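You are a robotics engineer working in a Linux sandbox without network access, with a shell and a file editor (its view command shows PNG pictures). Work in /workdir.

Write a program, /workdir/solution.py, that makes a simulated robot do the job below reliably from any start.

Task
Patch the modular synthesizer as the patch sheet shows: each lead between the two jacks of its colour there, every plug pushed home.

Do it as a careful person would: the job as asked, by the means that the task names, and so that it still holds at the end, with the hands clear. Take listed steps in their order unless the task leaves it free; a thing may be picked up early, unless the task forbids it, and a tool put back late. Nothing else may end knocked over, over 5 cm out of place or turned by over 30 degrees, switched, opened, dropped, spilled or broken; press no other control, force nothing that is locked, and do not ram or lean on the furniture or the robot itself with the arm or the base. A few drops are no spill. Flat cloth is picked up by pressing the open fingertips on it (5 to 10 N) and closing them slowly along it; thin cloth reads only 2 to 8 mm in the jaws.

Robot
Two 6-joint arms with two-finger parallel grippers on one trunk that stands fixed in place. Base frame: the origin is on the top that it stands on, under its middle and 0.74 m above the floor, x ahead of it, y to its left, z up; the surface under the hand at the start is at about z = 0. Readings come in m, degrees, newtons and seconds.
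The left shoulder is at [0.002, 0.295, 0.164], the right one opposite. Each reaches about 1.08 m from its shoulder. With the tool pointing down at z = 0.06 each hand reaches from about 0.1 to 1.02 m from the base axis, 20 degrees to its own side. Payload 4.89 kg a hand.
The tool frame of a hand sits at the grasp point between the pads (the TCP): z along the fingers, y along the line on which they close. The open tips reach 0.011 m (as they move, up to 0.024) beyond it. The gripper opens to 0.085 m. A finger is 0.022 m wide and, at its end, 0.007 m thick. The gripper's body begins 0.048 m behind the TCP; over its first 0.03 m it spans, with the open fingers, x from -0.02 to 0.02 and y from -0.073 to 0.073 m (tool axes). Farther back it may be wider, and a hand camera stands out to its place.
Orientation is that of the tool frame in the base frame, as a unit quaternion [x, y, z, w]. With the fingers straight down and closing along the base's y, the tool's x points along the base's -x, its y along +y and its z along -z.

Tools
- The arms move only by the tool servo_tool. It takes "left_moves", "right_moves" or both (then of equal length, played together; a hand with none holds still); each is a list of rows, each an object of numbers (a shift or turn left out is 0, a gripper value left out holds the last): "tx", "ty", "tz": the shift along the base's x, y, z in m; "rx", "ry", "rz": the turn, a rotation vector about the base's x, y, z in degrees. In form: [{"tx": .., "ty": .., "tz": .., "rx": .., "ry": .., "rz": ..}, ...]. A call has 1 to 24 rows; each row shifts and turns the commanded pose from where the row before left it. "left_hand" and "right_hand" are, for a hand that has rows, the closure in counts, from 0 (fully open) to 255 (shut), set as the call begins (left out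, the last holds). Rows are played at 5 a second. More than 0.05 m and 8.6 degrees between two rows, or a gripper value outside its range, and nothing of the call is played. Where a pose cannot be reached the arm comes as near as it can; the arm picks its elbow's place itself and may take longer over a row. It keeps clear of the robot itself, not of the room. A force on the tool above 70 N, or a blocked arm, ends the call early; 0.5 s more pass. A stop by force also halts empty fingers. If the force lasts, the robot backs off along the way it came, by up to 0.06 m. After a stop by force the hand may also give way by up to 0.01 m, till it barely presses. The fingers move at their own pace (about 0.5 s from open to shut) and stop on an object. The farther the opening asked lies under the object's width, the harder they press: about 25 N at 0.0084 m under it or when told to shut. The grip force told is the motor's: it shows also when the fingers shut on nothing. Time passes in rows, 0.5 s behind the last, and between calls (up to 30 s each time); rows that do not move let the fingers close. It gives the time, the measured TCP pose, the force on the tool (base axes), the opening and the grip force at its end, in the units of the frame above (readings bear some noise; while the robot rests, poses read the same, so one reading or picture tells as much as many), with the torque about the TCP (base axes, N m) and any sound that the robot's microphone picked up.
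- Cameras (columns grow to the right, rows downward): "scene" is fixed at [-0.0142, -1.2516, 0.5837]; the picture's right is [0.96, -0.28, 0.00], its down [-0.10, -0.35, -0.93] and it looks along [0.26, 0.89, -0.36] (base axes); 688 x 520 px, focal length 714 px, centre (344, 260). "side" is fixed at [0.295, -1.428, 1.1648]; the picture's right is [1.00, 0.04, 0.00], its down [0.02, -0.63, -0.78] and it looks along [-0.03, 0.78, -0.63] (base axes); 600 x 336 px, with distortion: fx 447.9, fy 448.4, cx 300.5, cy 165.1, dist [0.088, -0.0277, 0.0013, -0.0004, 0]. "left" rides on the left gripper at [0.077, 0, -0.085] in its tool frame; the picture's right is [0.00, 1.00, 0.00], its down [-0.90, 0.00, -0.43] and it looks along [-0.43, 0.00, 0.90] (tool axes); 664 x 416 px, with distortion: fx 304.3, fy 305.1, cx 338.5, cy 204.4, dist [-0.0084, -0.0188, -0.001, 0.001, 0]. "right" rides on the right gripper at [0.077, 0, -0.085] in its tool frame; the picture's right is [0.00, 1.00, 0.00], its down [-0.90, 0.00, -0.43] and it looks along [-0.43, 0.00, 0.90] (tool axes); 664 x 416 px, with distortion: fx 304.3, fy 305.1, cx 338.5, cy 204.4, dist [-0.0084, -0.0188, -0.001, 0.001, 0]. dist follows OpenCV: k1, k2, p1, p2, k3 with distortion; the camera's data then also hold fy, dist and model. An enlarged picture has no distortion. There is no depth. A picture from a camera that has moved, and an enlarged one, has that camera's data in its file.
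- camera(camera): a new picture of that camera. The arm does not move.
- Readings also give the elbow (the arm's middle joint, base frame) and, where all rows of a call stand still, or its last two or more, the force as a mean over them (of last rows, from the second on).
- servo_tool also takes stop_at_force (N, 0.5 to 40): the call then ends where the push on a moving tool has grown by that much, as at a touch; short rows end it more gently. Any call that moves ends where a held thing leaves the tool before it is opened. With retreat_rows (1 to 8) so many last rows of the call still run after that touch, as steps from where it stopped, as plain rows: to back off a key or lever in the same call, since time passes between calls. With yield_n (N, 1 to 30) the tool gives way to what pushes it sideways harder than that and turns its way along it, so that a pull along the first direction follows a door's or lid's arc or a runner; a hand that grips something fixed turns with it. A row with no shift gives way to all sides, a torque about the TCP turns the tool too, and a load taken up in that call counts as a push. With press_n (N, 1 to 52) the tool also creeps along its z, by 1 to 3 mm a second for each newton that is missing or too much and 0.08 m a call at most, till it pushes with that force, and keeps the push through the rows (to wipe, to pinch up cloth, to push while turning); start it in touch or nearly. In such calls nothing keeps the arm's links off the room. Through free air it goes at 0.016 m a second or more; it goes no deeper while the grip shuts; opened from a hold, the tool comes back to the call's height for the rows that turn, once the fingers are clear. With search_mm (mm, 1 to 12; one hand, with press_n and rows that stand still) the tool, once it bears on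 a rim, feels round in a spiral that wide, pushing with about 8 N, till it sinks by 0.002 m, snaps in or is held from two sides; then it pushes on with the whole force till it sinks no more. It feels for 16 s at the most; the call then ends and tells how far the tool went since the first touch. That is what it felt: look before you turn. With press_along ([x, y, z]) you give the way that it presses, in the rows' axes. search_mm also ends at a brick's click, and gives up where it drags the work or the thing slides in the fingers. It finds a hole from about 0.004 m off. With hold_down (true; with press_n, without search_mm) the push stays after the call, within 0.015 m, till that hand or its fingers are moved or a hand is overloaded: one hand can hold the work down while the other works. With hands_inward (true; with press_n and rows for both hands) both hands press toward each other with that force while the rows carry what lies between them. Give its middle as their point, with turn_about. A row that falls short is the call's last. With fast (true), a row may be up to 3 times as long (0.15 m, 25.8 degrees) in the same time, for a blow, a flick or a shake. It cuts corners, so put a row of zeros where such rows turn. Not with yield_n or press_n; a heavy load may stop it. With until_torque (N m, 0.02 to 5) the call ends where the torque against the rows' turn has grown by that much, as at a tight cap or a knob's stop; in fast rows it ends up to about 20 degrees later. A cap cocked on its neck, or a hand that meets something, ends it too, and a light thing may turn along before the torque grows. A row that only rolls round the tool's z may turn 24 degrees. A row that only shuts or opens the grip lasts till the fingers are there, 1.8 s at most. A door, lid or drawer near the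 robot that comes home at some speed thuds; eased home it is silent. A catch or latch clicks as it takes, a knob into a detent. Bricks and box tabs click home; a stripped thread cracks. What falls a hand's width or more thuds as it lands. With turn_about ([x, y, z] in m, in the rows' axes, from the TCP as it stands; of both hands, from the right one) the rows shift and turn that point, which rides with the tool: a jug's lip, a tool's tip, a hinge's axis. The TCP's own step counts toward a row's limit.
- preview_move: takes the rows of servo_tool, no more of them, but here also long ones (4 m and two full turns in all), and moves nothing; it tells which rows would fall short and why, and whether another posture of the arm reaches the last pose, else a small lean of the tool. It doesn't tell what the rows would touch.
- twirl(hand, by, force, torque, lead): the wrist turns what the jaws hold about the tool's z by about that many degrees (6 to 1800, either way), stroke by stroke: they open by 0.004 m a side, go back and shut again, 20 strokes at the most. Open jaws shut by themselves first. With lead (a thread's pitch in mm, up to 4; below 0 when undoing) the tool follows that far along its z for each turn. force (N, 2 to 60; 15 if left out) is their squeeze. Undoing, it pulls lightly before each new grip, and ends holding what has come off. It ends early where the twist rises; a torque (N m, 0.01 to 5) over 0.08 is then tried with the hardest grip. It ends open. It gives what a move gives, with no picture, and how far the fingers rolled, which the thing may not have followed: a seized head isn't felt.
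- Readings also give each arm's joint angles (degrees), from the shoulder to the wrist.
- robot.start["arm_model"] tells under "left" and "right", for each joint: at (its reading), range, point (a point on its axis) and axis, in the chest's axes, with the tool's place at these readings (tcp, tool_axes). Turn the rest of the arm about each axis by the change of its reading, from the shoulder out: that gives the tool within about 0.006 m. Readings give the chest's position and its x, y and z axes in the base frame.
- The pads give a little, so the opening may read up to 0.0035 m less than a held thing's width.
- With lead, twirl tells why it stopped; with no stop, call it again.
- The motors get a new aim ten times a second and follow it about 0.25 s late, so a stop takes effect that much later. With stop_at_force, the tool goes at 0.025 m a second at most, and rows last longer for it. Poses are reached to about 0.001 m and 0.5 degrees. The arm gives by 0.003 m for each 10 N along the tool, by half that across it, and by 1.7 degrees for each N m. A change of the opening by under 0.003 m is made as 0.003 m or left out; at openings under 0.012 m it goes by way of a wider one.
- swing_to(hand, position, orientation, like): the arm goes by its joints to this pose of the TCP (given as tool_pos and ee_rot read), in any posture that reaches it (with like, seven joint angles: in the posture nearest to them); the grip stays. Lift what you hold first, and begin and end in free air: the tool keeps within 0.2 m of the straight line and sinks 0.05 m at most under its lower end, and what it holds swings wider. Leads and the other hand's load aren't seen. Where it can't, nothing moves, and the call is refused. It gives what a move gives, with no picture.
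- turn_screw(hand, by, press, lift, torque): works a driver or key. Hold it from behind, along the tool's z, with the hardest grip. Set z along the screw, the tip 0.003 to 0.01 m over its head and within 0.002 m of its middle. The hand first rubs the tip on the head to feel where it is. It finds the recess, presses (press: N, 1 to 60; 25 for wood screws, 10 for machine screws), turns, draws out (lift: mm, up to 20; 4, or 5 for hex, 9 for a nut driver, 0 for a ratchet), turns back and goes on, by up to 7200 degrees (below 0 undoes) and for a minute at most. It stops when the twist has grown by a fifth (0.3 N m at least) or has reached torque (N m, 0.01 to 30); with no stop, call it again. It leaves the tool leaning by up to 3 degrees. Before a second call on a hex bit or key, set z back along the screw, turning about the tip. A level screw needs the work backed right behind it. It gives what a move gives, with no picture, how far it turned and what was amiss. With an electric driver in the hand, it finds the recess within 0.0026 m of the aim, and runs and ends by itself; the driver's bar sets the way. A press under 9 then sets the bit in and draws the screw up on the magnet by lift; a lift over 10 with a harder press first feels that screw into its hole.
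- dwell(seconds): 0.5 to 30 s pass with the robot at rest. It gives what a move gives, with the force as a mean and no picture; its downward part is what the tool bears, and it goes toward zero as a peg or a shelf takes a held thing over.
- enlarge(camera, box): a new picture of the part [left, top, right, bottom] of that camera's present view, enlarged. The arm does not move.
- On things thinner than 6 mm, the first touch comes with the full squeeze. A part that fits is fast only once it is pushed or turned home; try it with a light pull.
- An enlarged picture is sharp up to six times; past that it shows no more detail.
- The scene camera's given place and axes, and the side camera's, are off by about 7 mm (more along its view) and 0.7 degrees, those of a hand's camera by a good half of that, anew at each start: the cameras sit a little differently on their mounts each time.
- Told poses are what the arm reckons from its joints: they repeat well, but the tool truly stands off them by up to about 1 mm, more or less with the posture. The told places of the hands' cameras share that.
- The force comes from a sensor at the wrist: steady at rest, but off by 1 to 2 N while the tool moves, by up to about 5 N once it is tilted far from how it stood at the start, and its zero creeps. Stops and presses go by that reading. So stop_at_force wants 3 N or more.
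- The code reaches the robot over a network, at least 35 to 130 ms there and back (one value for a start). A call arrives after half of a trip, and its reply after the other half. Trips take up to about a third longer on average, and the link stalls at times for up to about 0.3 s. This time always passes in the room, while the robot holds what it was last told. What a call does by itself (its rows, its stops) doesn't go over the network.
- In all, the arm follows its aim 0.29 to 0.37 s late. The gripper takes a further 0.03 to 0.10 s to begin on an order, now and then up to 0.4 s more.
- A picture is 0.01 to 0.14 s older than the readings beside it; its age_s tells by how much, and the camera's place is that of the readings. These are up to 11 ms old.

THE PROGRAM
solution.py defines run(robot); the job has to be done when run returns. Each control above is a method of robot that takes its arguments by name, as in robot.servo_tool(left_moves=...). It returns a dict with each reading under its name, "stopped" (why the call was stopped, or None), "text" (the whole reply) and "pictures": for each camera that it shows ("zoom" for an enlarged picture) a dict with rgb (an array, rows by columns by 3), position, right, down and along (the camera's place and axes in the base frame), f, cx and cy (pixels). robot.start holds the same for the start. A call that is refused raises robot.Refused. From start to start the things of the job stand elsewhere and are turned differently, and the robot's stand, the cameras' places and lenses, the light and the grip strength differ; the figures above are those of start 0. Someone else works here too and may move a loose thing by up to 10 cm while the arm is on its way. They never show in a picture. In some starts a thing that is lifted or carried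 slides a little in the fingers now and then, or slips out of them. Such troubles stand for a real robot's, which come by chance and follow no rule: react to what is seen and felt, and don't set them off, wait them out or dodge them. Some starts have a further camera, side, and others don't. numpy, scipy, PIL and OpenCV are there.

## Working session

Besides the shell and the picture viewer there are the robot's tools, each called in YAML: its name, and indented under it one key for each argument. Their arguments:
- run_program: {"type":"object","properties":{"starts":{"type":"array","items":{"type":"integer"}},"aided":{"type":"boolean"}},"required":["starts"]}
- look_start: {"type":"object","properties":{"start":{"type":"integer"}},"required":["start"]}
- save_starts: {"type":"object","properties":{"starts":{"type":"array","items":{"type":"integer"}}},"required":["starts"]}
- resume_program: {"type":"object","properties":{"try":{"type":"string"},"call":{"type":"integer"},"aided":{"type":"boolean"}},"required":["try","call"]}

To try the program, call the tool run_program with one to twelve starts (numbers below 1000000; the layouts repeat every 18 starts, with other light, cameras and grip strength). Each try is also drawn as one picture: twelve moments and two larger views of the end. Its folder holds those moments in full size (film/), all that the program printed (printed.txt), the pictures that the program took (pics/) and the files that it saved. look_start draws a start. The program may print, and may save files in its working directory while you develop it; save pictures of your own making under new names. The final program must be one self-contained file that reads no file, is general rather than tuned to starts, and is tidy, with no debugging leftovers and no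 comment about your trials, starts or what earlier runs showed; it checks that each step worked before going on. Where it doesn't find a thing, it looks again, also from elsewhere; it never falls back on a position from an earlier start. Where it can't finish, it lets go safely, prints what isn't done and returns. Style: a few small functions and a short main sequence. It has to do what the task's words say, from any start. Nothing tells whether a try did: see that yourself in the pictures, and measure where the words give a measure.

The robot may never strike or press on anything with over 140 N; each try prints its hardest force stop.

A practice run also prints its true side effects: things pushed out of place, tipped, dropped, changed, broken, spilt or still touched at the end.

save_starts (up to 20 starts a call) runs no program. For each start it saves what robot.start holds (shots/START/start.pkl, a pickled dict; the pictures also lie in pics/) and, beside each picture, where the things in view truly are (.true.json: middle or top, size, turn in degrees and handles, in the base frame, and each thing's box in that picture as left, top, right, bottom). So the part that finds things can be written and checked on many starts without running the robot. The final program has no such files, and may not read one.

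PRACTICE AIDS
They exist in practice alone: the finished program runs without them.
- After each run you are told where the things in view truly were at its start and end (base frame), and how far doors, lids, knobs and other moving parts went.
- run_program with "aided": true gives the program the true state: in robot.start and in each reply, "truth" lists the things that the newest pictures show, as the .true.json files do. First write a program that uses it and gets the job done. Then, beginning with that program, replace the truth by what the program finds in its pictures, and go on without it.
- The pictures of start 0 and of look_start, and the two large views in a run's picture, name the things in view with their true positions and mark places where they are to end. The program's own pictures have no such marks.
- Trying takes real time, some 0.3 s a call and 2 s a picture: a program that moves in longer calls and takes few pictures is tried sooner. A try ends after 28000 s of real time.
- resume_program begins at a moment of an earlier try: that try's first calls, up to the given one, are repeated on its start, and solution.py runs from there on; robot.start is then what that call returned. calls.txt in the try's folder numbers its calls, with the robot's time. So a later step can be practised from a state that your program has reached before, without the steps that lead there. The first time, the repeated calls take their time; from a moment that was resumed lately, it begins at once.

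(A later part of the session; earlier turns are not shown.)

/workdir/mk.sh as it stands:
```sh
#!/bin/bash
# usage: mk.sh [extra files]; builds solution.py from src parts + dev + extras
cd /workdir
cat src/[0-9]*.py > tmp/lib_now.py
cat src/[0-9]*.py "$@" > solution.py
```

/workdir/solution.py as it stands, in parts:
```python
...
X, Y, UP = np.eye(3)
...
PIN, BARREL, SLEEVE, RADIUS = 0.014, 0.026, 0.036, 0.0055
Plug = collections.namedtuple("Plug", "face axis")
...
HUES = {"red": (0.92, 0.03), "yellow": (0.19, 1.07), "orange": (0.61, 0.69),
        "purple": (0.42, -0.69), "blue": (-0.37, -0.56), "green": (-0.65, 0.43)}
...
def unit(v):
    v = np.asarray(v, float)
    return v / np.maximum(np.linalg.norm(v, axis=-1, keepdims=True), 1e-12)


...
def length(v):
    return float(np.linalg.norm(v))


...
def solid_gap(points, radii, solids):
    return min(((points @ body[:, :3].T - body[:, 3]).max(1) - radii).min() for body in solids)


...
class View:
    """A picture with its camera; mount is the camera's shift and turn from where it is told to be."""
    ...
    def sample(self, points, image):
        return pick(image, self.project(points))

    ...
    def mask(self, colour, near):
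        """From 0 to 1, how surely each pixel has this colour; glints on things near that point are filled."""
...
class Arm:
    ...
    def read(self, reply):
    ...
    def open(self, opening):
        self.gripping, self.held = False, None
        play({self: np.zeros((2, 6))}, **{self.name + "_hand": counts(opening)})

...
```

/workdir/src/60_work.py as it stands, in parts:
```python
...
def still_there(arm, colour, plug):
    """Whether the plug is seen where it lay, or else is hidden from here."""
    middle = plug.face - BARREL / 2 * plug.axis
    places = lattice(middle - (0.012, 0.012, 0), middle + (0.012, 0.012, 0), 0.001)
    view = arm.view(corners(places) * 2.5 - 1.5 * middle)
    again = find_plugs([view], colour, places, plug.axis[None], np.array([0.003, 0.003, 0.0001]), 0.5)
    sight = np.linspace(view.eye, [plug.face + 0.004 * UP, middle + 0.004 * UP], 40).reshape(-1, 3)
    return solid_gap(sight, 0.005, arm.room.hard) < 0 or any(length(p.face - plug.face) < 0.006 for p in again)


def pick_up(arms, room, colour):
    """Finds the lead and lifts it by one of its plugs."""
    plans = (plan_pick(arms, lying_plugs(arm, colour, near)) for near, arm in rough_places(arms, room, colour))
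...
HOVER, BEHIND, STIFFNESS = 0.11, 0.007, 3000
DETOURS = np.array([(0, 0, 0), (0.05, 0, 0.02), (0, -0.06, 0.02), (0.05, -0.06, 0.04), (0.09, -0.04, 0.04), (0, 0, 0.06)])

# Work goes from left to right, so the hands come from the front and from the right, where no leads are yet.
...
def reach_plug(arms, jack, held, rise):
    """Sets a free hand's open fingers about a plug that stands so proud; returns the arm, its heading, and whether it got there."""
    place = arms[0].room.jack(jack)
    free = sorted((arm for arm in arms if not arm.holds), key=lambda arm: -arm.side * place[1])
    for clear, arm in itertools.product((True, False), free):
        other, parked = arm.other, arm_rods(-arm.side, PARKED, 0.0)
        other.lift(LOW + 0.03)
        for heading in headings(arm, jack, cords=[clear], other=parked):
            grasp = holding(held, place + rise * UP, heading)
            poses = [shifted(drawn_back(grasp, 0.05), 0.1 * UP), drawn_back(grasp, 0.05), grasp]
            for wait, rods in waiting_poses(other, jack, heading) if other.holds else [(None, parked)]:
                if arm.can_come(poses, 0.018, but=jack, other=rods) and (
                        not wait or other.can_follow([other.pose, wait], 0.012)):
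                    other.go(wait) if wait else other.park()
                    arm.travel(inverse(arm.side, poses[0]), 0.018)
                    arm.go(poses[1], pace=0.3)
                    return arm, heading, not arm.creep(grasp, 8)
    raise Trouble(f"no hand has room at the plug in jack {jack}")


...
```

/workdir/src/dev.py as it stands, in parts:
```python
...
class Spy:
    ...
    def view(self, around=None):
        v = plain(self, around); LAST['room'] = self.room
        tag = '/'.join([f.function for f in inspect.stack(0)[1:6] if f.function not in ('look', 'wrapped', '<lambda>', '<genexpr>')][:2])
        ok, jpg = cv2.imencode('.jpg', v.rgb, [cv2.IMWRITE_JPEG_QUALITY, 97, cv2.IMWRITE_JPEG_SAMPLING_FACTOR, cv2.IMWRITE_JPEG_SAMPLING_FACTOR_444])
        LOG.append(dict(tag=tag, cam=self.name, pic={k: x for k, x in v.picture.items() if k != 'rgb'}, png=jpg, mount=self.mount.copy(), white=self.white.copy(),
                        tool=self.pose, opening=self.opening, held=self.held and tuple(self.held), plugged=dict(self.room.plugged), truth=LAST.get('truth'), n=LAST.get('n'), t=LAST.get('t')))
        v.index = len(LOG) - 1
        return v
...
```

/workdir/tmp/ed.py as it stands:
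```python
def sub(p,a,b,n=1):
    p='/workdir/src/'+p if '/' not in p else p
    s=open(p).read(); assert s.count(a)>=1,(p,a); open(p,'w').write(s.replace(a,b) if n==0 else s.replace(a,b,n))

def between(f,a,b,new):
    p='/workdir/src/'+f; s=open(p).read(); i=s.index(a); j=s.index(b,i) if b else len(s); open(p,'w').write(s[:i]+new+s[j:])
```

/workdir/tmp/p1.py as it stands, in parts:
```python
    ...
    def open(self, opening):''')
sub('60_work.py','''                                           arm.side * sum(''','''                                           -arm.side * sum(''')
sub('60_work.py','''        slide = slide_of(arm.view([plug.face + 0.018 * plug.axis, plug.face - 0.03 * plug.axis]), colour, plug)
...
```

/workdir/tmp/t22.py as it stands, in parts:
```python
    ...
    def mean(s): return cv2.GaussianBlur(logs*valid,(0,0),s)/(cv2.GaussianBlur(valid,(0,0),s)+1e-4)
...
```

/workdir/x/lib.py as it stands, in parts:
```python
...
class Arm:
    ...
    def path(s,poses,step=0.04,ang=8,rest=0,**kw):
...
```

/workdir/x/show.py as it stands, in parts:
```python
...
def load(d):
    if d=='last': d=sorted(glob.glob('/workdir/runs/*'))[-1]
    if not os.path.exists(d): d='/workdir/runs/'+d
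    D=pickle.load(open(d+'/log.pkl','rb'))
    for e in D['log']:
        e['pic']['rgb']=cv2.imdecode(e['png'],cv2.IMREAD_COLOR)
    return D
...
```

View /workdir/tmp/a.png

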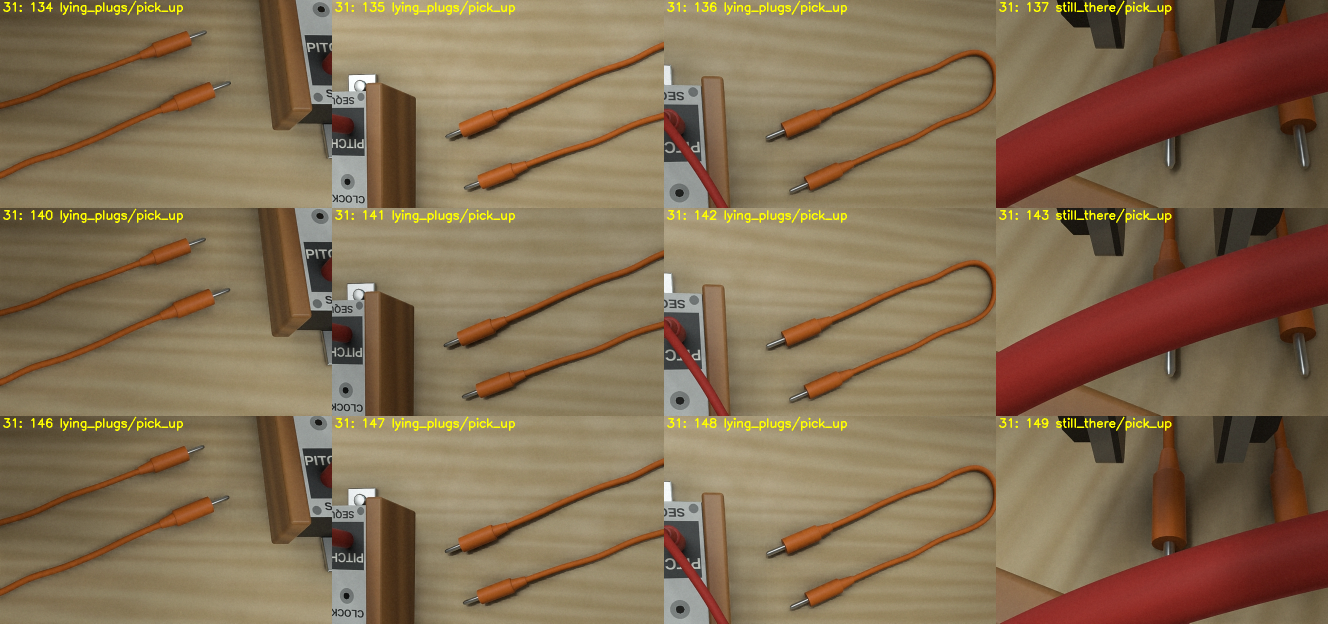

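```bash
cd /workdir && cat > tmp/e90.py <<'EOF'
import sys; sys.path.insert(0,'tmp')
from ed import *
sub('60_work.py', '''    sight = np.linspace(view.eye, [plug.face + 0.004 * UP, middle + 0.004 * UP], 40).reshape(-1, 3)
    return solid_gap(sight, 0.005, arm.room.hard) < 0 or any(length(p.face - plug.face) < 0.006 for p in again)
''', '''    sight = np.linspace(view.eye, [plug.face + 0.004 * UP, middle + 0.004 * UP], 40).reshape(-1, 3)
    barrel = np.linspace(plug.face, plug.face - BARREL * plug.axis, 20)
    covered = sum(view.sample(barrel, view.mask(other, middle)).mean() for other in HUES if other != colour)
    return (any(length(p.face - plug.face) < 0.006 for p in again)
            or covered > 0.3 or solid_gap(sight, 0.005, arm.room.hard) < 0)
''')
sub('60_work.py', '''DETOURS = np.array([(0, 0, 0), (0.05, 0, 0.02), (0, -0.06, 0.02), (0.05, -0.06, 0.04), (0.09, -0.04, 0.04), (0, 0, 0.06)])''',
'''DETOURS = np.array([(0, 0, 0), (0.05, 0, 0.02), (0, -0.06, 0.02), (0.05, -0.06, 0.04), (0.09, -0.04, 0.04),
                    (0, 0, 0.06)])''')
sub('60_work.py', '''    """Sets a free hand's open fingers about a plug that stands so proud; returns the arm, its heading, and whether it got there."""''',
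'''    """Sets open fingers about a plug that stands so proud; returns the arm, its heading and whether it got there."""''')
EOF
python tmp/e90.py; ./mk.sh; awk 'length>120{print FILENAME": "FNR": "length}' solution.py; python -m pyflakes solution.py 2>&1 | head; sed -n 1,160p src/dev.py | head -170; ls runs/028_start31 runs/028_start31/pics | head -30
```

```text
python3.13: No module named pyflakes
# ================= dev only
import pickle, time, inspect
np.set_printoptions(precision=4, suppress=True, linewidth=200)
LOG = []
STATE = {}
LAST = {}
class Spy:
    def __init__(self, robot):
        self._r = robot; self.n = 0; self.Refused = robot.Refused; self.start = robot.start; LAST['robot'] = self
    def __getattr__(self, name):
        f = getattr(self._r, name)
        def call(**kw):
            self.n += 1
            r = f(**kw)
            LAST['truth'] = r.get('truth'); LAST['n'] = self.n; LAST['t'] = r.get('time_s', LAST.get('t'))
            extra = [l for l in r['text'].splitlines() if l.startswith('heard') or 'went since' in l]
            where = '/'.join([f.function for f in inspect.stack(0)[2:9] if f.function not in ('wrapped', 'glide', 'go', 'creep', '<lambda>')][:3])
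            if r.get('stopped') and 'stop_at_force' not in kw or extra and extra != ['heard: snap']: say('  EVENT', where, (r.get('stopped') or '')[:150], extra)
            elif extra: say('  snap', where)
            elif name == 'servo_tool' and 'stop_at_force' not in kw and max(length(r[s + '_ft_force']) for s in ('left', 'right')) > 7 and 'bear' not in where: say('  force', where, r['left_ft_force'], r['right_ft_force'])
            return r
        return call
TRACE = open('trace.txt', 'w')
def say(*a):
    line = ' '.join([f"[{LAST.get('n')} t{LAST.get('t')} p{len(LOG)}]", *map(str, a)]).replace('np.float64', '').replace('np.int64', '').replace('array', '')
    TRACE.write(line + '\n'); TRACE.flush()
def snap(tag, cams=('scene',), half=0.25):
    robot, room = LAST['robot'], LAST.get('room')
    if room is None or room.panel is None: return
    for cam in cams:
        if cam not in robot.start['pictures']: continue
        v = View(robot.start['pictures'][cam], np.zeros(6), np.zeros(2)); c = room.panel.at((0.0, -0.05)) + 0.14 * UP
        px = v.project(c); r = half * v.scale(c); h, w = v.rgb.shape[:2]
        box = [int(x) for x in (max(px[0] - r * 1.3, 0), max(px[1] - r, 0), min(px[0] + r * 1.3, w), min(px[1] + r, h))]
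        z = robot.enlarge(camera=cam, box=box)['pictures']['zoom']
        LOG.append(dict(tag=tag, cam=cam, pic={k: x for k, x in z.items() if k != 'rgb'}, png=cv2.imencode('.jpg', cv2.resize(z['rgb'], (664, 416)))[1], truth=LAST.get('truth')))
def _wrap():
    plain = Arm.view
    def view(self, around=None):
        v = plain(self, around); LAST['room'] = self.room
        tag = '/'.join([f.function for f in inspect.stack(0)[1:6] if f.function not in ('look', 'wrapped', '<lambda>', '<genexpr>')][:2])
        ok, jpg = cv2.imencode('.jpg', v.rgb, [cv2.IMWRITE_JPEG_QUALITY, 97, cv2.IMWRITE_JPEG_SAMPLING_FACTOR, cv2.IMWRITE_JPEG_SAMPLING_FACTOR_444])
        LOG.append(dict(tag=tag, cam=self.name, pic={k: x for k, x in v.picture.items() if k != 'rgb'}, png=jpg, mount=self.mount.copy(), white=self.white.copy(),
                        tool=self.pose, opening=self.opening, held=self.held and tuple(self.held), plugged=dict(self.room.plugged), truth=LAST.get('truth'), n=LAST.get('n'), t=LAST.get('t')))
        v.index = len(LOG) - 1
        return v
    Arm.view = view
    fp = find_plugs
    def find(views, colour, places, directions, *a, **k):
        r = fp(views, colour, places, directions, *a, **k)
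        masks = [v.mask(colour, places.mean(0)) for v in views]
        sc = [float(likeness(views, masks, p.face[None], p.axis[None])[0]) for p in r]
        STATE.setdefault('finds', []).append(dict(views=[v.index for v in views], colour=colour, low=places.min(0), high=places.max(0), places=places if len(places) < 2000 else None, directions=directions, a=a, k=k, plugs=[tuple(p) for p in r], caller=inspect.stack(0)[1].function))
        out = []
        for p, s in zip(r, sc):
            tr = [t['centre'] for t in (LOG[views[-1].index]['truth'] or []) if t['name'] == colour + ' plug']
            c = p.face - 0.0105 * p.axis
            err = min((np.array(t) - c for t in tr), key=length) * 1000 if tr else None
            out.append(f"{s:.2f} {p.face} {np.round(p.axis, 2)}" + (f" err {np.round(err, 1)}" if tr else ''))
        say(' find', inspect.stack(0)[1].function, colour, out)
        return r
    globals()['find_plugs'] = find
    def trace(name, after=None):
        f = globals().get(name)
        if f is None: return
        def wrapped(*a, **k):
            try:
                r = f(*a, **k)
            except Trouble as e:
                if not hasattr(e, 'told'):
                    e.told = True; say(name, 'TROUBLE', e); snap('trouble', ('scene', 'side'))
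                raise
            if after is not False: say(name, *(after(r, *a) if after else ()))
            return r
        globals()[name] = wrapped
    def hold(r, arm, c, *a):
        h = arm.held
        tr = [np.array(t['centre']) for t in (LOG[-1]['truth'] or []) if t['name'] == c + ' plug']
        tr = [np.round((in_hand(arm.pose, Plug(t, UP)).face - (h or BY_BARREL).face + 0.0105 * SLANT) @ frame(SLANT, Y) * 1000, 1) for t in tr if length(t - arm.pose[0]) < 0.06]
        return arm.name, r, round(arm.opening, 4), h and (np.round((h.face - BY_BARREL.face) @ SLANT * 1000, 1)), 'true-held(n,y,a)', tr
    trace('check_hold', hold)
    trace('plan_pick', lambda r, arms, plugs: (r and (r[0].name, r[1].face, np.round(r[2][-1][1].T @ r[1].axis, 2), r[3], 'chir', np.sign(r[0].side * sum(cross(r[1].axis, p.face - r[1].face)[2] for p in plugs))),))
    for name in ('pick_up', 'approach', 'pass_on', 'unplug', 'push_again', 'lay_down', 'plug_in'): trace(name)
    trace('attempt', False); trace('next_step', False); trace('still_there', lambda r, *a: (r,))
    trace('catch', lambda r, arm, c, p, d: (arm.name, c, d, 'ok' if r else 'MISS'))
    trace('feel_in', lambda r, arm, aim, h: (arm.name, round(np.degrees(h) * arm.side), 'ok' if r else 'MISS'))
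    trace('find_hole', False)
    fh = find_hole
    def hole(v, p, reach):
        r = fh(v, p, reach)
        if reach > 0.003: say('find_hole', 'MISS' if r is None else np.round((r - p) * 1000, 1))
        return r
    globals()['find_hole'] = hole
    trace('find_jack', lambda r, v, room, j: ('MISS' if length(r - room.jack(j)) == 0 else np.round((r - room.jack(j)) * 1000, 1),))
    trace('take_aim', lambda r, arm, jack, h: (jack, round(np.degrees(h) * arm.side), 'MISS' if r is None else np.round(np.array([level(h), level(h + np.pi / 2), UP]) @ (in_room(r, arm.held).face - arm.room.jack(jack) - PIN * UP) * 1000, 1),))
    trace('sink', lambda r, *a: (round(r * 1000, 1),))
    def heights(room):
        robot, found = LAST['robot'], {}
        v = View(robot.start['pictures']['scene'], np.zeros(6), np.zeros(2)); c = room.panel.at((0.0, -0.02)) + 0.02 * UP
        px = v.project(c); r = 0.075 * v.scale(c)
        robot.enlarge(camera='scene', box=[int(x) for x in (px[0] - r * 1.3, px[1] - r, px[0] + r * 1.3, px[1] + r)])
        for t in LAST.get('truth') or []:
            if t['name'].endswith(' plug'):
                d = np.linalg.norm(room.panel.at(JACKS)[:, :2] - t['centre'][:2], axis=1)
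                if d.min() < 0.01 and t['centre'][2] < 0.08: found[int(d.argmin())] = round(t['centre'][2] * 1000)
        return 'z', {j: z for j, z in found.items() if z != 59}, 'unseen', [int(j) for j in room.plugged if j not in found]
    trace('push_home', lambda r, arm, jack, *a: (jack, 'ok' if jack in arm.room.home else 'MISS', *heights(arm.room)))
    trace('push_shoulder', lambda r, arm, *a: ('ok' if r else 'MISS', arm.opening))
    ri = Arm.rise
    def rise(self, degrees):
        try: ri(self, degrees)
        except Trouble as e:
            say('rise TROUBLE', degrees, self.force, e); snap('trouble', ('scene', 'side')); raise
    Arm.rise = rise
    be = Arm.bear
    def bear(self, shift):
        be(self, shift); who = inspect.stack(0)[1].function
        if who != 'ease':
            h = unit(-self.pose[1][:, 2] * (1, 1, 0)); B = np.array([h, cross(UP, h), UP])
            say(' bear', who, np.round(B @ shift * 1000, 1), 'strain', np.round(B @ self.strain * 1000, 1), 'F', np.round(B @ self.force, 1), 'w', self.opening)
    Arm.bear = bear
    trace('survey', lambda r, arms, room: (r, room.panel.middle, room.sheet.middle)); trace('good_order', lambda r, *a: (r,))
    pv = panel_views
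    def views(arms, room):
        LAST['views'] = list(pv(arms, room)); return LAST['views']
    globals()['panel_views'] = views
    ex = examine
    def exam(arms, room, *a):
        before, home = dict(room.plugged), set(room.home)
        ex(arms, room, *a)
        f = lambda s: '-' if s is None else f"{-s * 1000:.1f}"
        say('examine', 'same' if (before, home) == (room.plugged, room.home) else f'CHANGED {set(before) - set(room.plugged)} {home ^ room.home}',
            *[f"{j}:" + ','.join(f(slide_of(v, c, Plug(s.at(JACKS[j]), -UP))) + ('o' if fh(v, s.at(JACKS[j]), 0.0015) is not None else '') for v, s in LAST['views']) for j, c in before.items()])
    globals()['examine'] = exam
    cr = Arm.creep
    def creep(self, pose, force):
        r = cr(self, pose, force)
        if inspect.stack(0)[1].function in ('push_home', 'pick_up', 'unplug', 'reach_plug'): say(' creep', self.name, r, 'rest mm', np.round((self.pose[0] - pose[0]) * 1000, 1), 'F', self.force, 'w', self.opening)
        return r
    Arm.creep = creep
    pl = patch_lead
    def lead(arms, room, *a):
        pl(arms, room, *a); attempt(examine, arms, room, 9)
    globals()['patch_lead'] = lead
    main = run
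    def whole(robot):
        t = time.process_time()
        try: main(Spy(robot))
        finally: dump(LAST.get('room')); print('cpu', round(time.process_time() - t))
    globals()['run'] = whole
_wrap()
def plane_dict(p):
    return None if p is None else (p.middle, p.right, p.up)
def dump(room=None):
    if room is not None: STATE.update(panel=plane_dict(room.panel), sheet=plane_dict(room.sheet))
    pickle.dump(dict(log=LOG, **STATE), open('log.pkl', 'wb'))
runs/028_start31:
calls.txt
film
film.png
log.pkl
pics
printed.txt
solution.py
trace.txt

runs/028_start31/pics:
000_left.json
000_left.png
000_right.json
000_right.png
000_scene.json
000_scene.png
000_side.json
000_side.png
011_left.json
011_left.png
014_zoom.json
014_zoom.png
016_zoom.json
016_zoom.png
019_zoom.json
019_zoom.png
021_zoom.json
021_zoom.png
024_zoom.json
```

```bash
cd /workdir && python - <<'EOF'
import ast,collections,re
src=open('solution.py').read()
t=ast.parse(src)
names=collections.Counter(re.findall(r'[A-Za-z_][A-Za-z_0-9]*',src))
for n in ast.walk(t):
    if isinstance(n,(ast.FunctionDef,ast.ClassDef)) and names[n.name]<2: print('unused',n.name)
    if isinstance(n,ast.Name) and isinstance(n.ctx,ast.Store) and names[n.id]<2: print('unused var',n.id,n.lineno)
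print(len(src.splitlines()))
import pickle,numpy as np,cv2,sys
sys.path.insert(0,'.')
import solution as S
d=pickle.load(open('runs/028_start31/log.pkl','rb'))
for i,face in ((137,(0.3241,0.2032,0.0052)),(149,(0.3241,0.2032,0.0052))):
    e=d['log'][i]; pic=dict(e['pic'],rgb=cv2.imdecode(e['png'],1))
    v=S.View(pic,e['mount'],e['white']); plug=S.Plug(np.array(face),S.unit([0.37,-0.93,-0.08]))
    for off in (0,0.015):
        barrel=np.linspace(plug.face,plug.face-S.BARREL*plug.axis,20)+(off,0,0)
        print(i,off,{o:round(float(v.sample(barrel,v.mask(o,plug.face)).mean()),2) for o in S.HUES})
EOF
```

```text
unused run
1649
137 0 {'red': 0.92, 'yellow': 0.0, 'orange': 0.02, 'purple': 0.0, 'blue': 0.0, 'green': 0.0}
137 0.015 {'red': 0.7, 'yellow': 0.0, 'orange': 0.0, 'purple': 0.0, 'blue': 0.0, 'green': 0.0}
149 0 {'red': 0.0, 'yellow': 0.0, 'orange': 0.75, 'purple': 0.0, 'blue': 0.0, 'green': 0.0}
149 0.015 {'red': 0.26, 'yellow': 0.0, 'orange': 0.0, 'purple': 0.0, 'blue': 0.0, 'green': 0.0}
```

run_program:
  starts: [100,101,102,103,104,105,106,107,108,109,110,111]
  aided: false

```text
start 100: the program ran to its end; ended at 1261 s after 587 calls; force stops 0; side effects: none; picture: runs/029_start100/film.png
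truly, at the start (base frame, m): red patch lead middle [0.149, 0.267, 0.003]; red plug middle [0.183, 0.176, 0.006], turned 173.0 degrees; red plug middle [0.217, 0.197, 0.006], turned 179.0 degrees; yellow patch lead middle [0.155, -0.263, 0.003]; yellow plug middle [0.129, -0.17, 0.006], turned 147.0 degrees; yellow plug middle [0.169, -0.167, 0.006], turned 21.0 degrees; blue patch lead middle [0.419, -0.36, 0.003]; blue plug middle [0.424, -0.263, 0.006], turned 42.0 degrees; blue plug middle [0.463, -0.274, 0.006], turned 137.0 degrees; green patch lead middle [0.22, -0.321, 0.003]; green plug middle [0.248, -0.228, 0.006], turned 1.0 degrees; green plug middle [0.284, -0.247, 0.006], turned 123.0 degrees; orange patch lead middle [0.34, 0.344, 0.003]; orange plug middle [0.302, 0.255, 0.006], turned 120.0 degrees; orange plug middle [0.342, 0.247, 0.006], turned 9.0 degrees; purple patch lead middle [0.35, -0.342, 0.003]
truly, at the end (base frame, m): red patch lead middle [0.338, 0.136, 0.11]; red plug middle [0.276, 0.137, 0.059], turned -148.0 degrees; red plug middle [0.313, 0.076, 0.059], turned 159.0 degrees; yellow patch lead middle [0.335, 0.047, 0.107]; yellow plug middle [0.313, -0.046, 0.059], turned 50.0 degrees; yellow plug middle [0.276, 0.107, 0.059], turned 99.0 degrees; blue patch lead middle [0.34, 0.072, 0.106]; blue plug middle [0.313, 0.016, 0.059], turned 48.0 degrees; blue plug middle [0.276, 0.076, 0.059], turned 58.0 degrees; green patch lead middle [0.339, -0.024, 0.106]; green plug middle [0.313, -0.106, 0.059], turned 65.0 degrees; green plug middle [0.276, 0.015, 0.059], turned 85.0 degrees; orange patch lead middle [0.335, -0.068, 0.124]; orange plug middle [0.276, -0.046, 0.059], turned -158.0 degrees; orange plug middle [0.313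, -0.137, 0.059], turned -175.0 degrees; purple patch lead middle [0.344, -0.042, 0.102]
All leads are patched.

start 101: the program ran to its end; ended at 1312 s after 608 calls; force stops 0; side effects: none; picture: runs/029_start101/film.png
truly, at the start (base frame, m): red patch lead middle [0.204, 0.331, 0.003]; red plug middle [0.224, 0.236, 0.006], turned 164.0 degrees; red plug middle [0.261, 0.252, 0.006], turned 170.0 degrees; yellow patch lead middle [0.201, -0.254, 0.003]; yellow plug middle [0.212, -0.158, 0.006], turned 125.0 degrees; yellow plug middle [0.25, -0.171, 0.006], turned -1.0 degrees; blue patch lead middle [0.518, -0.262, 0.003]; blue plug middle [0.467, -0.18, 0.006], turned 100.0 degrees; blue plug middle [0.505, -0.166, 0.006], turned 170.0 degrees; green patch lead middle [0.314, -0.303, 0.004]; green plug middle [0.29, -0.205, 0.006], turned 7.0 degrees; green plug middle [0.333, -0.211, 0.006], turned -28.0 degrees; orange patch lead middle [0.297, 0.353, 0.003]; orange plug middle [0.368, 0.287, 0.006], turned 56.0 degrees; purple patch lead middle [0.367, -0.236, 0.003]; purple plug middle [0.384, -0.143, 0.006], turned 11.0 degrees
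truly, at the end (base frame, m): red patch lead middle [0.372, 0.144, 0.084]; red plug middle [0.363, 0.126, 0.059], turned -167.0 degrees; red plug middle [0.326, 0.187, 0.059], turned -113.0 degrees; yellow patch lead middle [0.387, 0.097, 0.105]; yellow plug middle [0.363, 0.004, 0.059], turned 46.0 degrees; yellow plug middle [0.326, 0.157, 0.059], turned 87.0 degrees; blue patch lead middle [0.39, 0.123, 0.101]; blue plug middle [0.363, 0.065, 0.059], turned 48.0 degrees; blue plug middle [0.326, 0.126, 0.059], turned 85.0 degrees; green patch lead middle [0.39, 0.025, 0.105]; green plug middle [0.363, -0.056, 0.059], turned 50.0 degrees; green plug middle [0.326, 0.065, 0.059], turned 88.0 degrees; orange patch lead middle [0.346, -0.056, 0.082]; orange plug middle [0.363, -0.087, 0.059], turned -155.0 degrees; orange plug middle [0.326, 0.004, 0.059], turned -116.0 degrees; purple patch lead middle [0.326, 0.016, 0.073]
All leads are patched.

start 102: the program ran to its end; ended at 3967 s after 1997 calls; force stops 0; side effects: none; picture: runs/029_start102/film.png
truly, at the start (base frame, m): red patch lead middle [0.166, 0.124, 0.003]; red plug middle [0.174, 0.027, 0.006], turned 157.0 degrees; red plug middle [0.212, 0.038, 0.006], turned 163.0 degrees; yellow patch lead middle [0.2, -0.428, 0.003]; yellow plug middle [0.175, -0.334, 0.006], turned 147.0 degrees; yellow plug middle [0.215, -0.332, 0.006], turned 21.0 degrees; blue patch lead middle [0.496, -0.463, 0.003]; blue plug middle [0.486, -0.367, 0.006], turned 52.0 degrees; blue plug middle [0.525, -0.371, 0.006], turned 147.0 degrees; green patch lead middle [0.296, -0.336, 0.003]; green plug middle [0.236, -0.259, 0.006], turned 63.0 degrees; green plug middle [0.272, -0.242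, 0.006], turned 169.0 degrees; orange patch lead middle [0.39, 0.266, 0.003]; orange plug middle [0.376, 0.17, 0.006], turned 135.0 degrees; orange plug middle [0.416, 0.172, 0.006], turned 24.0 degrees; purple patch lead middle [0.366, -0.455, 0.003]
truly, at the end (base frame, m): red patch lead middle [0.373, -0.005, 0.083]; red plug middle [0.363, -0.024, 0.059], turned 163.0 degrees; red plug middle [0.326, 0.037, 0.059], turned -132.0 degrees; yellow patch lead middle [0.34, -0.073, 0.081]; yellow plug middle [0.326, 0.007, 0.059], turned 61.0 degrees; yellow plug middle [0.363, -0.146, 0.059], turned 15.0 degrees; blue patch lead middle [0.389, -0.028, 0.09]; blue plug middle [0.363, -0.085, 0.059], turned 14.0 degrees; blue plug middle [0.326, -0.024, 0.059], turned 79.0 degrees; green patch lead middle [0.392, -0.13, 0.103]; green plug middle [0.363, -0.207, 0.059], turned 48.0 degrees; green plug middle [0.326, -0.085, 0.064], turned 84.0 degrees; orange patch lead middle [0.384, -0.294, 0.016]; orange plug middle [0.355, -0.313, 0.008], turned -76.0 degrees; orange plug middle [0.386, -0.359, 0.008], turned -106.0 degrees; purple patch lead middle [0.394, -0.142, 0.098]
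Trouble: the left arm has no free posture.
Trouble: the left arm has no free posture.
Trouble: the plug in jack 4 does not go home.
Trouble: the plug in jack 4 does not go home.
Trouble: the hanging orange plug was not caught well.
Trouble: the hanging orange plug was not caught well.
Trouble: the hanging orange plug was not caught well.
Trouble: the hanging orange plug was not caught well.
Trouble: the plug in jack 4 does not go home.
Trouble: the plug in jack 4 does not go home.
Trouble: the plug in jack 4 does not go home.
Trouble: the plug in jack 4 does not go home.
Trouble: the orange plug did not go into jack 6.
Trouble: the orange plug did not go into jack 19.
Trouble: the left arm has no free posture.
Trouble: the left arm has no free posture.
Trouble: the plug in jack 4 does not go home.
Trouble: the plug in jack 4 does not go home.
Trouble: the plug in jack 4 does not go home.
Trouble: the plug in jack 4 does not go home.
Trouble: the orange plug is not seen hanging.
Trouble: the orange plug is not seen hanging.
Trouble: the orange plug is not seen hanging.
Trouble: the orange plug is not seen hanging.
Not patched: green, orange.

start 103: the program ran to its end; ended at 1343 s after 608 calls; force stops 0; side effects: none; picture: runs/029_start103/film.png
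truly, at the start (base frame, m): red patch lead middle [0.213, 0.317, 0.003]; red plug middle [0.186, 0.224, 0.006], turned 136.0 degrees; red plug middle [0.226, 0.221, 0.006], turned 142.0 degrees; yellow patch lead middle [0.1, -0.176, 0.003]; yellow plug middle [0.14, -0.088, 0.006], turned 108.0 degrees; yellow plug middle [0.172, -0.111, 0.006], turned -18.0 degrees; blue patch lead middle [0.56, -0.301, 0.003]; blue plug middle [0.541, -0.206, 0.006], turned 80.0 degrees; blue plug middle [0.581, -0.206, 0.006], turned 150.0 degrees; green patch lead middle [0.305, -0.321, 0.003]; green plug middle [0.302, -0.224, 0.006], turned 27.0 degrees; green plug middle [0.341, -0.231, 0.006], turned 133.0 degrees; orange patch lead middle [0.303, 0.309, 0.003]; orange plug middle [0.357, 0.228, 0.006], turned 42.0 degrees; purple patch lead middle [0.385, -0.299, 0.003]; purple plug middle [0.386, -0.202, 0.006], turned 132.0 degrees
truly, at the end (base frame, m): red patch lead middle [0.388, 0.135, 0.113]; red plug middle [0.326, 0.137, 0.059], turned -149.0 degrees; red plug middle [0.363, 0.076, 0.059], turned 156.0 degrees; yellow patch lead middle [0.33, 0.031, 0.077]; yellow plug middle [0.326, 0.107, 0.059], turned 56.0 degrees; yellow plug middle [0.363, -0.046, 0.059], turned 23.0 degrees; blue patch lead middle [0.392, 0.071, 0.107]; blue plug middle [0.363, 0.015, 0.059], turned 44.0 degrees; blue plug middle [0.326, 0.076, 0.059], turned 81.0 degrees; green patch lead middle [0.39, -0.026, 0.105]; green plug middle [0.363, -0.107, 0.059], turned 50.0 degrees; green plug middle [0.326, 0.015, 0.059], turned 83.0 degrees; orange patch lead middle [0.385, -0.07, 0.126]; orange plug middle [0.326, -0.046, 0.059], turned -148.0 degrees; orange plug middle [0.363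, -0.137, 0.059], turned 162.0 degrees; purple patch lead middle [0.395, -0.045, 0.101]
All leads are patched.

start 104: the program ran to its end; ended at 1327 s after 587 calls; force stops 0; side effects: none; picture: runs/029_start104/film.png
truly, at the start (base frame, m): red patch lead middle [0.125, 0.229, 0.003]; red plug middle [0.126, 0.132, 0.006], turned 153.0 degrees; red plug middle [0.165, 0.141, 0.006], turned 159.0 degrees; yellow patch lead middle [0.012, -0.223, 0.003]; yellow plug middle [0.049, -0.134, 0.006], turned 109.0 degrees; yellow plug middle [0.082, -0.156, 0.006], turned -16.0 degrees; blue patch lead middle [0.399, -0.321, 0.003]; blue plug middle [0.364, -0.231, 0.006], turned 90.0 degrees; blue plug middle [0.404, -0.224, 0.006], turned 160.0 degrees; green patch lead middle [0.122, -0.143, 0.003]; green plug middle [0.081, -0.055, 0.006], turned 43.0 degrees; green plug middle [0.12, -0.046, 0.006], turned 164.0 degrees; orange patch lead middle [0.205, 0.339, 0.003]; orange plug middle [0.176, 0.246, 0.006], turned 126.0 degrees; orange plug middle [0.216, 0.242, 0.006], turned 15.0 degrees; purple patch lead middle [0.272, -0.254, 0.003]
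truly, at the end (base frame, m): red patch lead middle [0.284, 0.185, 0.122]; red plug middle [0.226, 0.187, 0.059], turned -137.0 degrees; red plug middle [0.263, 0.126, 0.059], turned 163.0 degrees; yellow patch lead middle [0.29, 0.088, 0.106]; yellow plug middle [0.263, 0.004, 0.059], turned -37.0 degrees; yellow plug middle [0.226, 0.157, 0.059], turned 41.0 degrees; blue patch lead middle [0.288, 0.123, 0.114]; blue plug middle [0.263, 0.065, 0.059], turned 45.0 degrees; blue plug middle [0.226, 0.126, 0.059], turned 91.0 degrees; green patch lead middle [0.224, 0.0, 0.08]; green plug middle [0.226, 0.065, 0.059], turned 41.0 degrees; green plug middle [0.263, -0.057, 0.059], turned 33.0 degrees; orange patch lead middle [0.284, -0.02, 0.129]; orange plug middle [0.226, 0.004, 0.059], turned -167.0 degrees; orange plug middle [0.263, -0.087, 0.059], turned 171.0 degrees; purple patch lead middle [0.294, 0.007, 0.1]
All leads are patched.

start 105: the program ran to its end; ended at 1291 s after 584 calls; force stops 0; side effects: none; picture: runs/029_start105/film.png
truly, at the start (base frame, m): red patch lead middle [0.166, 0.246, 0.003]; red plug middle [0.215, 0.162, 0.006], turned 165.0 degrees; yellow patch lead middle [0.192, -0.25, 0.003]; yellow plug middle [0.171, -0.156, 0.006], turned 144.0 degrees; yellow plug middle [0.211, -0.156, 0.006], turned 18.0 degrees; blue patch lead middle [0.456, -0.329, 0.003]; blue plug middle [0.484, -0.236, 0.006], turned 52.0 degrees; blue plug middle [0.519, -0.255, 0.006], turned 122.0 degrees; green patch lead middle [0.348, -0.365, 0.004]; green plug middle [0.301, -0.28, 0.006], turned 22.0 degrees; green plug middle [0.34, -0.268, 0.006], turned -37.0 degrees; orange patch lead middle [0.315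, 0.351, 0.003]; orange plug middle [0.283, 0.26, 0.006], turned 124.0 degrees; purple patch lead middle [0.339, -0.277, 0.003]; purple plug middle [0.274, -0.206, 0.006], turned 143.0 degrees; purple plug middle [0.308, -0.186, 0.006], turned 55.0 degrees
truly, at the end (base frame, m): red patch lead middle [0.385, 0.137, 0.114]; red plug middle [0.326, 0.137, 0.059], turned -139.0 degrees; red plug middle [0.363, 0.076, 0.059], turned 156.0 degrees; yellow patch lead middle [0.386, 0.047, 0.109]; yellow plug middle [0.363, -0.046, 0.059], turned 48.0 degrees; yellow plug middle [0.326, 0.107, 0.059], turned 88.0 degrees; blue patch lead middle [0.389, 0.072, 0.107]; blue plug middle [0.363, 0.015, 0.059], turned 63.0 degrees; blue plug middle [0.326, 0.076, 0.059], turned 46.0 degrees; green patch lead middle [0.389, -0.026, 0.107]; green plug middle [0.363, -0.107, 0.059], turned 52.0 degrees; green plug middle [0.326, 0.015, 0.059], turned 86.0 degrees; orange patch lead middle [0.325, -0.094, 0.086]; orange plug middle [0.363, -0.137, 0.059], turned -131.0 degrees; orange plug middle [0.326, -0.046, 0.059], turned -155.0 degrees; purple patch lead middle [0.394, -0.043, 0.104]
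All leads are patched.

start 106: the program ran to its end; ended at 1384 s after 604 calls; force stops 1, the hardest at 70 N; side effects: none; picture: runs/029_start106/film.png
truly, at the start (base frame, m): red patch lead middle [0.279, 0.33, 0.003]; red plug middle [0.265, 0.234, 0.006], turned 144.0 degrees; red plug middle [0.305, 0.236, 0.006], turned 150.0 degrees; yellow patch lead middle [0.205, -0.247, 0.003]; yellow plug middle [0.226, -0.153, 0.006], turned 119.0 degrees; yellow plug middle [0.263, -0.17, 0.006], turned -7.0 degrees; blue patch lead middle [0.467, -0.315, 0.003]; blue plug middle [0.487, -0.22, 0.006], turned 57.0 degrees; blue plug middle [0.524, -0.236, 0.006], turned 127.0 degrees; green patch lead middle [0.288, -0.354, 0.003]; green plug middle [0.294, -0.257, 0.006], turned 21.0 degrees; green plug middle [0.333, -0.268, 0.006], turned 127.0 degrees; orange patch lead middle [0.37, 0.299, 0.003]; orange plug middle [0.396, 0.206, 0.006], turned 160.0 degrees; orange plug middle [0.432, 0.225, 0.006], turned 48.0 degrees; purple patch lead middle [0.373, -0.334, 0.003]
truly, at the end (base frame, m): red patch lead middle [0.388, 0.136, 0.105]; red plug middle [0.326, 0.137, 0.059], turned -134.0 degrees; red plug middle [0.363, 0.076, 0.059], turned 159.0 degrees; yellow patch lead middle [0.331, 0.032, 0.077]; yellow plug middle [0.326, 0.107, 0.059], turned 45.0 degrees; yellow plug middle [0.363, -0.046, 0.059], turned 24.0 degrees; blue patch lead middle [0.39, 0.074, 0.102]; blue plug middle [0.363, 0.016, 0.059], turned 63.0 degrees; blue plug middle [0.326, 0.076, 0.059], turned 48.0 degrees; green patch lead middle [0.326, -0.051, 0.08]; green plug middle [0.326, 0.015, 0.059], turned 38.0 degrees; green plug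 middle [0.363, -0.107, 0.059], turned 33.0 degrees; orange patch lead middle [0.389, -0.069, 0.117]; orange plug middle [0.326, -0.046, 0.059], turned -153.0 degrees; orange plug middle [0.363, -0.137, 0.059], turned 173.0 degrees; purple patch lead middle [0.394, -0.044, 0.1]
All leads are patched.

start 107: the program ran to its end; ended at 1284 s after 594 calls; force stops 0; side effects: none; picture: runs/029_start107/film.png
truly, at the start (base frame, m): red patch lead middle [0.272, 0.194, 0.003]; red plug middle [0.208, 0.121, 0.006], turned 112.0 degrees; red plug middle [0.243, 0.101, 0.006], turned 118.0 degrees; yellow patch lead middle [0.252, -0.296, 0.003]; yellow plug middle [0.195, -0.218, 0.006], turned 167.0 degrees; yellow plug middle [0.232, -0.202, 0.006], turned 42.0 degrees; blue patch lead middle [0.498, -0.39, 0.003]; blue plug middle [0.458, -0.302, 0.006], turned 93.0 degrees; blue plug middle [0.497, -0.293, 0.006], turned 163.0 degrees; green patch lead middle [0.327, -0.354, 0.003]; green plug middle [0.303, -0.26, 0.006], turned 33.0 degrees; green plug middle [0.343, -0.258, 0.006], turned 154.0 degrees; orange patch lead middle [0.453, 0.286, 0.003]; purple patch lead middle [0.412, -0.411, 0.003]; purple plug middle [0.379, -0.321, 0.006], turned 152.0 degrees; purple plug middle [0.419, -0.315, 0.006], turned 26.0 degrees
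truly, at the end (base frame, m): red patch lead middle [0.387, 0.086, 0.111]; red plug middle [0.326, 0.087, 0.059], turned -130.0 degrees; red plug middle [0.363, 0.026, 0.059], turned 155.0 degrees; yellow patch lead middle [0.333, -0.019, 0.077]; yellow plug middle [0.326, 0.057, 0.059], turned 49.0 degrees; yellow plug middle [0.363, -0.096, 0.059], turned 24.0 degrees; blue patch lead middle [0.391, 0.022, 0.105]; blue plug middle [0.363, -0.035, 0.059], turned 47.0 degrees; blue plug middle [0.326, 0.026, 0.059], turned 85.0 degrees; green patch lead middle [0.39, -0.076, 0.105]; green plug middle [0.363, -0.157, 0.059], turned 51.0 degrees; green plug middle [0.326, -0.035, 0.059], turned 86.0 degrees; orange patch lead middle [0.384, -0.121, 0.127]; orange plug middle [0.326, -0.096, 0.059], turned -147.0 degrees; orange plug middle [0.363, -0.187, 0.059], turned 160.0 degrees; purple patch lead middle [0.393, -0.09, 0.098]
All leads are patched.

start 108: the program ran to its end; ended at 1371 s after 629 calls; force stops 0; side effects: none; picture: runs/029_start108/film.png
truly, at the start (base frame, m): yellow patch lead middle [0.265, -0.345, 0.003]; yellow plug middle [0.207, -0.272, 0.006], turned -169.0 degrees; yellow plug middle [0.24, -0.25, 0.006], turned 42.0 degrees; blue patch lead middle [0.482, -0.374, 0.003]; blue plug middle [0.496, -0.278, 0.006], turned 60.0 degrees; blue plug middle [0.533, -0.292, 0.006], turned 131.0 degrees; green patch lead middle [0.373, -0.461, 0.003]; green plug middle [0.31, -0.387, 0.006], turned 169.0 degrees; green plug middle [0.345, -0.368, 0.006], turned -172.0 degrees; orange patch lead middle [0.399, 0.259, 0.003]; orange plug middle [0.345, 0.178, 0.006], turned 110.0 degrees; orange plug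 middle [0.382, 0.164, 0.006], turned -1.0 degrees; purple patch lead middle [0.381, -0.389, 0.007]; purple plug middle [0.353, -0.296, 0.006], turned 175.0 degrees; purple plug middle [0.393, -0.295, 0.006], turned 23.0 degrees; patch sheet middle [0.594, 0.02, 0.133], turned -84.0 degrees
truly, at the end (base frame, m): red patch lead middle [0.367, -0.005, 0.08]; red plug middle [0.363, -0.023, 0.059], turned -163.0 degrees; red plug middle [0.326, 0.037, 0.059], turned -115.0 degrees; yellow patch lead middle [0.388, -0.062, 0.111]; yellow plug middle [0.363, -0.146, 0.059], turned 11.0 degrees; yellow plug middle [0.326, 0.007, 0.059], turned 19.0 degrees; blue patch lead middle [0.39, -0.027, 0.102]; blue plug middle [0.363, -0.085, 0.059], turned 45.0 degrees; blue plug middle [0.326, -0.024, 0.059], turned 86.0 degrees; green patch lead middle [0.325, -0.152, 0.082]; green plug middle [0.326, -0.085, 0.059], turned 43.0 degrees; green plug middle [0.363, -0.207, 0.059], turned 14.0 degrees; orange patch lead middle [0.38, -0.169, 0.13]; orange plug middle [0.326, -0.146, 0.059], turned -120.0 degrees; orange plug middle [0.363, -0.237, 0.059], turned 161.0 degrees; purple patch lead middle [0.391, -0.136, 0.105]
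All leads are patched.

start 109: the program ran to its end; ended at 1378 s after 640 calls; force stops 0; side effects: none; picture: runs/029_start109/film.png
truly, at the start (base frame, m): red patch lead middle [0.236, 0.181, 0.003]; red plug middle [0.211, 0.087, 0.006], turned 138.0 degrees; red plug middle [0.251, 0.085, 0.006], turned 144.0 degrees; yellow patch lead middle [0.287, -0.355, 0.003]; yellow plug middle [0.215, -0.29, 0.006], turned 162.0 degrees; yellow plug middle [0.247, -0.266, 0.006], turned 46.0 degrees; blue patch lead middle [0.475, -0.398, 0.003]; blue plug middle [0.458, -0.303, 0.006], turned 56.0 degrees; blue plug middle [0.498, -0.303, 0.006], turned 151.0 degrees; green patch lead middle [0.245, -0.275, 0.004]; green plug middle [0.202, -0.186, 0.006], turned 115.0 degrees; green plug middle [0.242, -0.182, 0.006], turned 175.0 degrees; orange patch lead middle [0.381, 0.248, 0.003]; orange plug middle [0.408, 0.155, 0.006], turned 160.0 degrees; orange plug middle [0.443, 0.174, 0.006], turned 49.0 degrees; purple patch lead middle [0.414, -0.392, 0.003]
truly, at the end (base frame, m): red patch lead middle [0.387, 0.084, 0.087]; red plug middle [0.326, 0.087, 0.059], turned -133.0 degrees; red plug middle [0.363, 0.026, 0.059], turned 162.0 degrees; yellow patch lead middle [0.331, -0.019, 0.077]; yellow plug middle [0.326, 0.057, 0.059], turned 34.0 degrees; yellow plug middle [0.363, -0.096, 0.059], turned 31.0 degrees; blue patch lead middle [0.389, 0.024, 0.097]; blue plug middle [0.363, -0.035, 0.059], turned 47.0 degrees; blue plug middle [0.326, 0.026, 0.059], turned 82.0 degrees; green patch lead middle [0.389, -0.076, 0.103]; green plug middle [0.363, -0.157, 0.059], turned 83.0 degrees; green plug middle [0.326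, -0.035, 0.059], turned 21.0 degrees; orange patch lead middle [0.381, -0.121, 0.131]; orange plug middle [0.326, -0.096, 0.059], turned -140.0 degrees; orange plug middle [0.363, -0.187, 0.059], turned 159.0 degrees; purple patch lead middle [0.394, -0.091, 0.099]
All leads are patched.

start 110: the program ran to its end; ended at 1311 s after 608 calls; force stops 0; side effects: none; picture: runs/029_start110/film.png
truly, at the start (base frame, m): red patch lead middle [0.198, 0.231, 0.003]; red plug middle [0.153, 0.145, 0.006], turned 125.0 degrees; red plug middle [0.191, 0.134, 0.006], turned 131.0 degrees; yellow patch lead middle [0.089, -0.194, 0.003]; yellow plug middle [0.055, -0.104, 0.006], turned 153.0 degrees; yellow plug middle [0.094, -0.098, 0.006], turned 27.0 degrees; blue patch lead middle [0.523, -0.281, 0.003]; blue plug middle [0.483, -0.192, 0.006], turned 93.0 degrees; blue plug middle [0.522, -0.183, 0.006], turned 163.0 degrees; green patch lead middle [0.202, -0.218, 0.003]; green plug middle [0.156, -0.133, 0.006], turned 53.0 degrees; green plug middle [0.195, -0.122, 0.006], turned 159.0 degrees; orange patch lead middle [0.338, 0.361, 0.003]; orange plug middle [0.342, 0.264, 0.006], turned 146.0 degrees; orange plug middle [0.381, 0.273, 0.006], turned 35.0 degrees; purple patch lead middle [0.403, -0.281, 0.003]
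truly, at the end (base frame, m): red patch lead middle [0.335, 0.187, 0.117]; red plug middle [0.276, 0.187, 0.059], turned -132.0 degrees; red plug middle [0.313, 0.126, 0.059], turned 162.0 degrees; yellow patch lead middle [0.28, 0.079, 0.076]; yellow plug middle [0.276, 0.157, 0.059], turned 55.0 degrees; yellow plug middle [0.313, 0.004, 0.059], turned 29.0 degrees; blue patch lead middle [0.339, 0.123, 0.11]; blue plug middle [0.313, 0.065, 0.059], turned 42.0 degrees; blue plug middle [0.276, 0.126, 0.059], turned 86.0 degrees; green patch lead middle [0.34, 0.024, 0.106]; green plug middle [0.313, -0.057, 0.059], turned 43.0 degrees; green plug middle [0.276, 0.065, 0.059], turned 95.0 degrees; orange patch lead middle [0.334, -0.014, 0.118]; orange plug middle [0.276, 0.004, 0.059], turned -121.0 degrees; orange plug middle [0.313, -0.087, 0.059], turned -167.0 degrees; purple patch lead middle [0.344, 0.007, 0.101]
All leads are patched.

start 111: the program ran to its end; ended at 1260 s after 584 calls; force stops 0; side effects: none; picture: runs/029_start111/film.png
truly, at the start (base frame, m): red patch lead middle [0.172, 0.245, 0.003]; red plug middle [0.11, 0.171, 0.006], turned 113.0 degrees; red plug middle [0.145, 0.152, 0.006], turned 119.0 degrees; yellow patch lead middle [0.22, -0.205, 0.003]; yellow plug middle [0.169, -0.124, 0.006], turned 170.0 degrees; yellow plug middle [0.206, -0.108, 0.006], turned 33.0 degrees; blue patch lead middle [0.425, -0.294, 0.003]; blue plug middle [0.435, -0.201, 0.006], turned 125.0 degrees; blue plug middle [0.474, -0.207, 0.006], turned 145.0 degrees; green patch lead middle [0.287, -0.275, 0.003]; green plug middle [0.247, -0.186, 0.006], turned 63.0 degrees; green plug middle [0.286, -0.178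, 0.006], turned 165.0 degrees; orange patch lead middle [0.233, 0.334, 0.003]; orange plug middle [0.234, 0.236, 0.006], turned 144.0 degrees; orange plug middle [0.273, 0.245, 0.006], turned 33.0 degrees; purple patch lead middle [0.355, -0.295, 0.003]
truly, at the end (base frame, m): red patch lead middle [0.334, 0.188, 0.118]; red plug middle [0.276, 0.187, 0.059], turned -126.0 degrees; red plug middle [0.313, 0.126, 0.059], turned 157.0 degrees; yellow patch lead middle [0.336, 0.096, 0.103]; yellow plug middle [0.313, 0.004, 0.059], turned 33.0 degrees; yellow plug middle [0.276, 0.157, 0.059], turned 109.0 degrees; blue patch lead middle [0.339, 0.122, 0.111]; blue plug middle [0.313, 0.065, 0.059], turned 44.0 degrees; blue plug middle [0.276, 0.126, 0.059], turned 89.0 degrees; green patch lead middle [0.34, 0.025, 0.106]; green plug middle [0.313, -0.056, 0.059], turned 45.0 degrees; green plug middle [0.276, 0.065, 0.059], turned 94.0 degrees; orange patch lead middle [0.333, -0.019, 0.128]; orange plug middle [0.276, 0.004, 0.059], turned -153.0 degrees; orange plug middle [0.313, -0.087, 0.059], turned 178.0 degrees; purple patch lead middle [0.344, 0.008, 0.101]
All leads are patched.
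```

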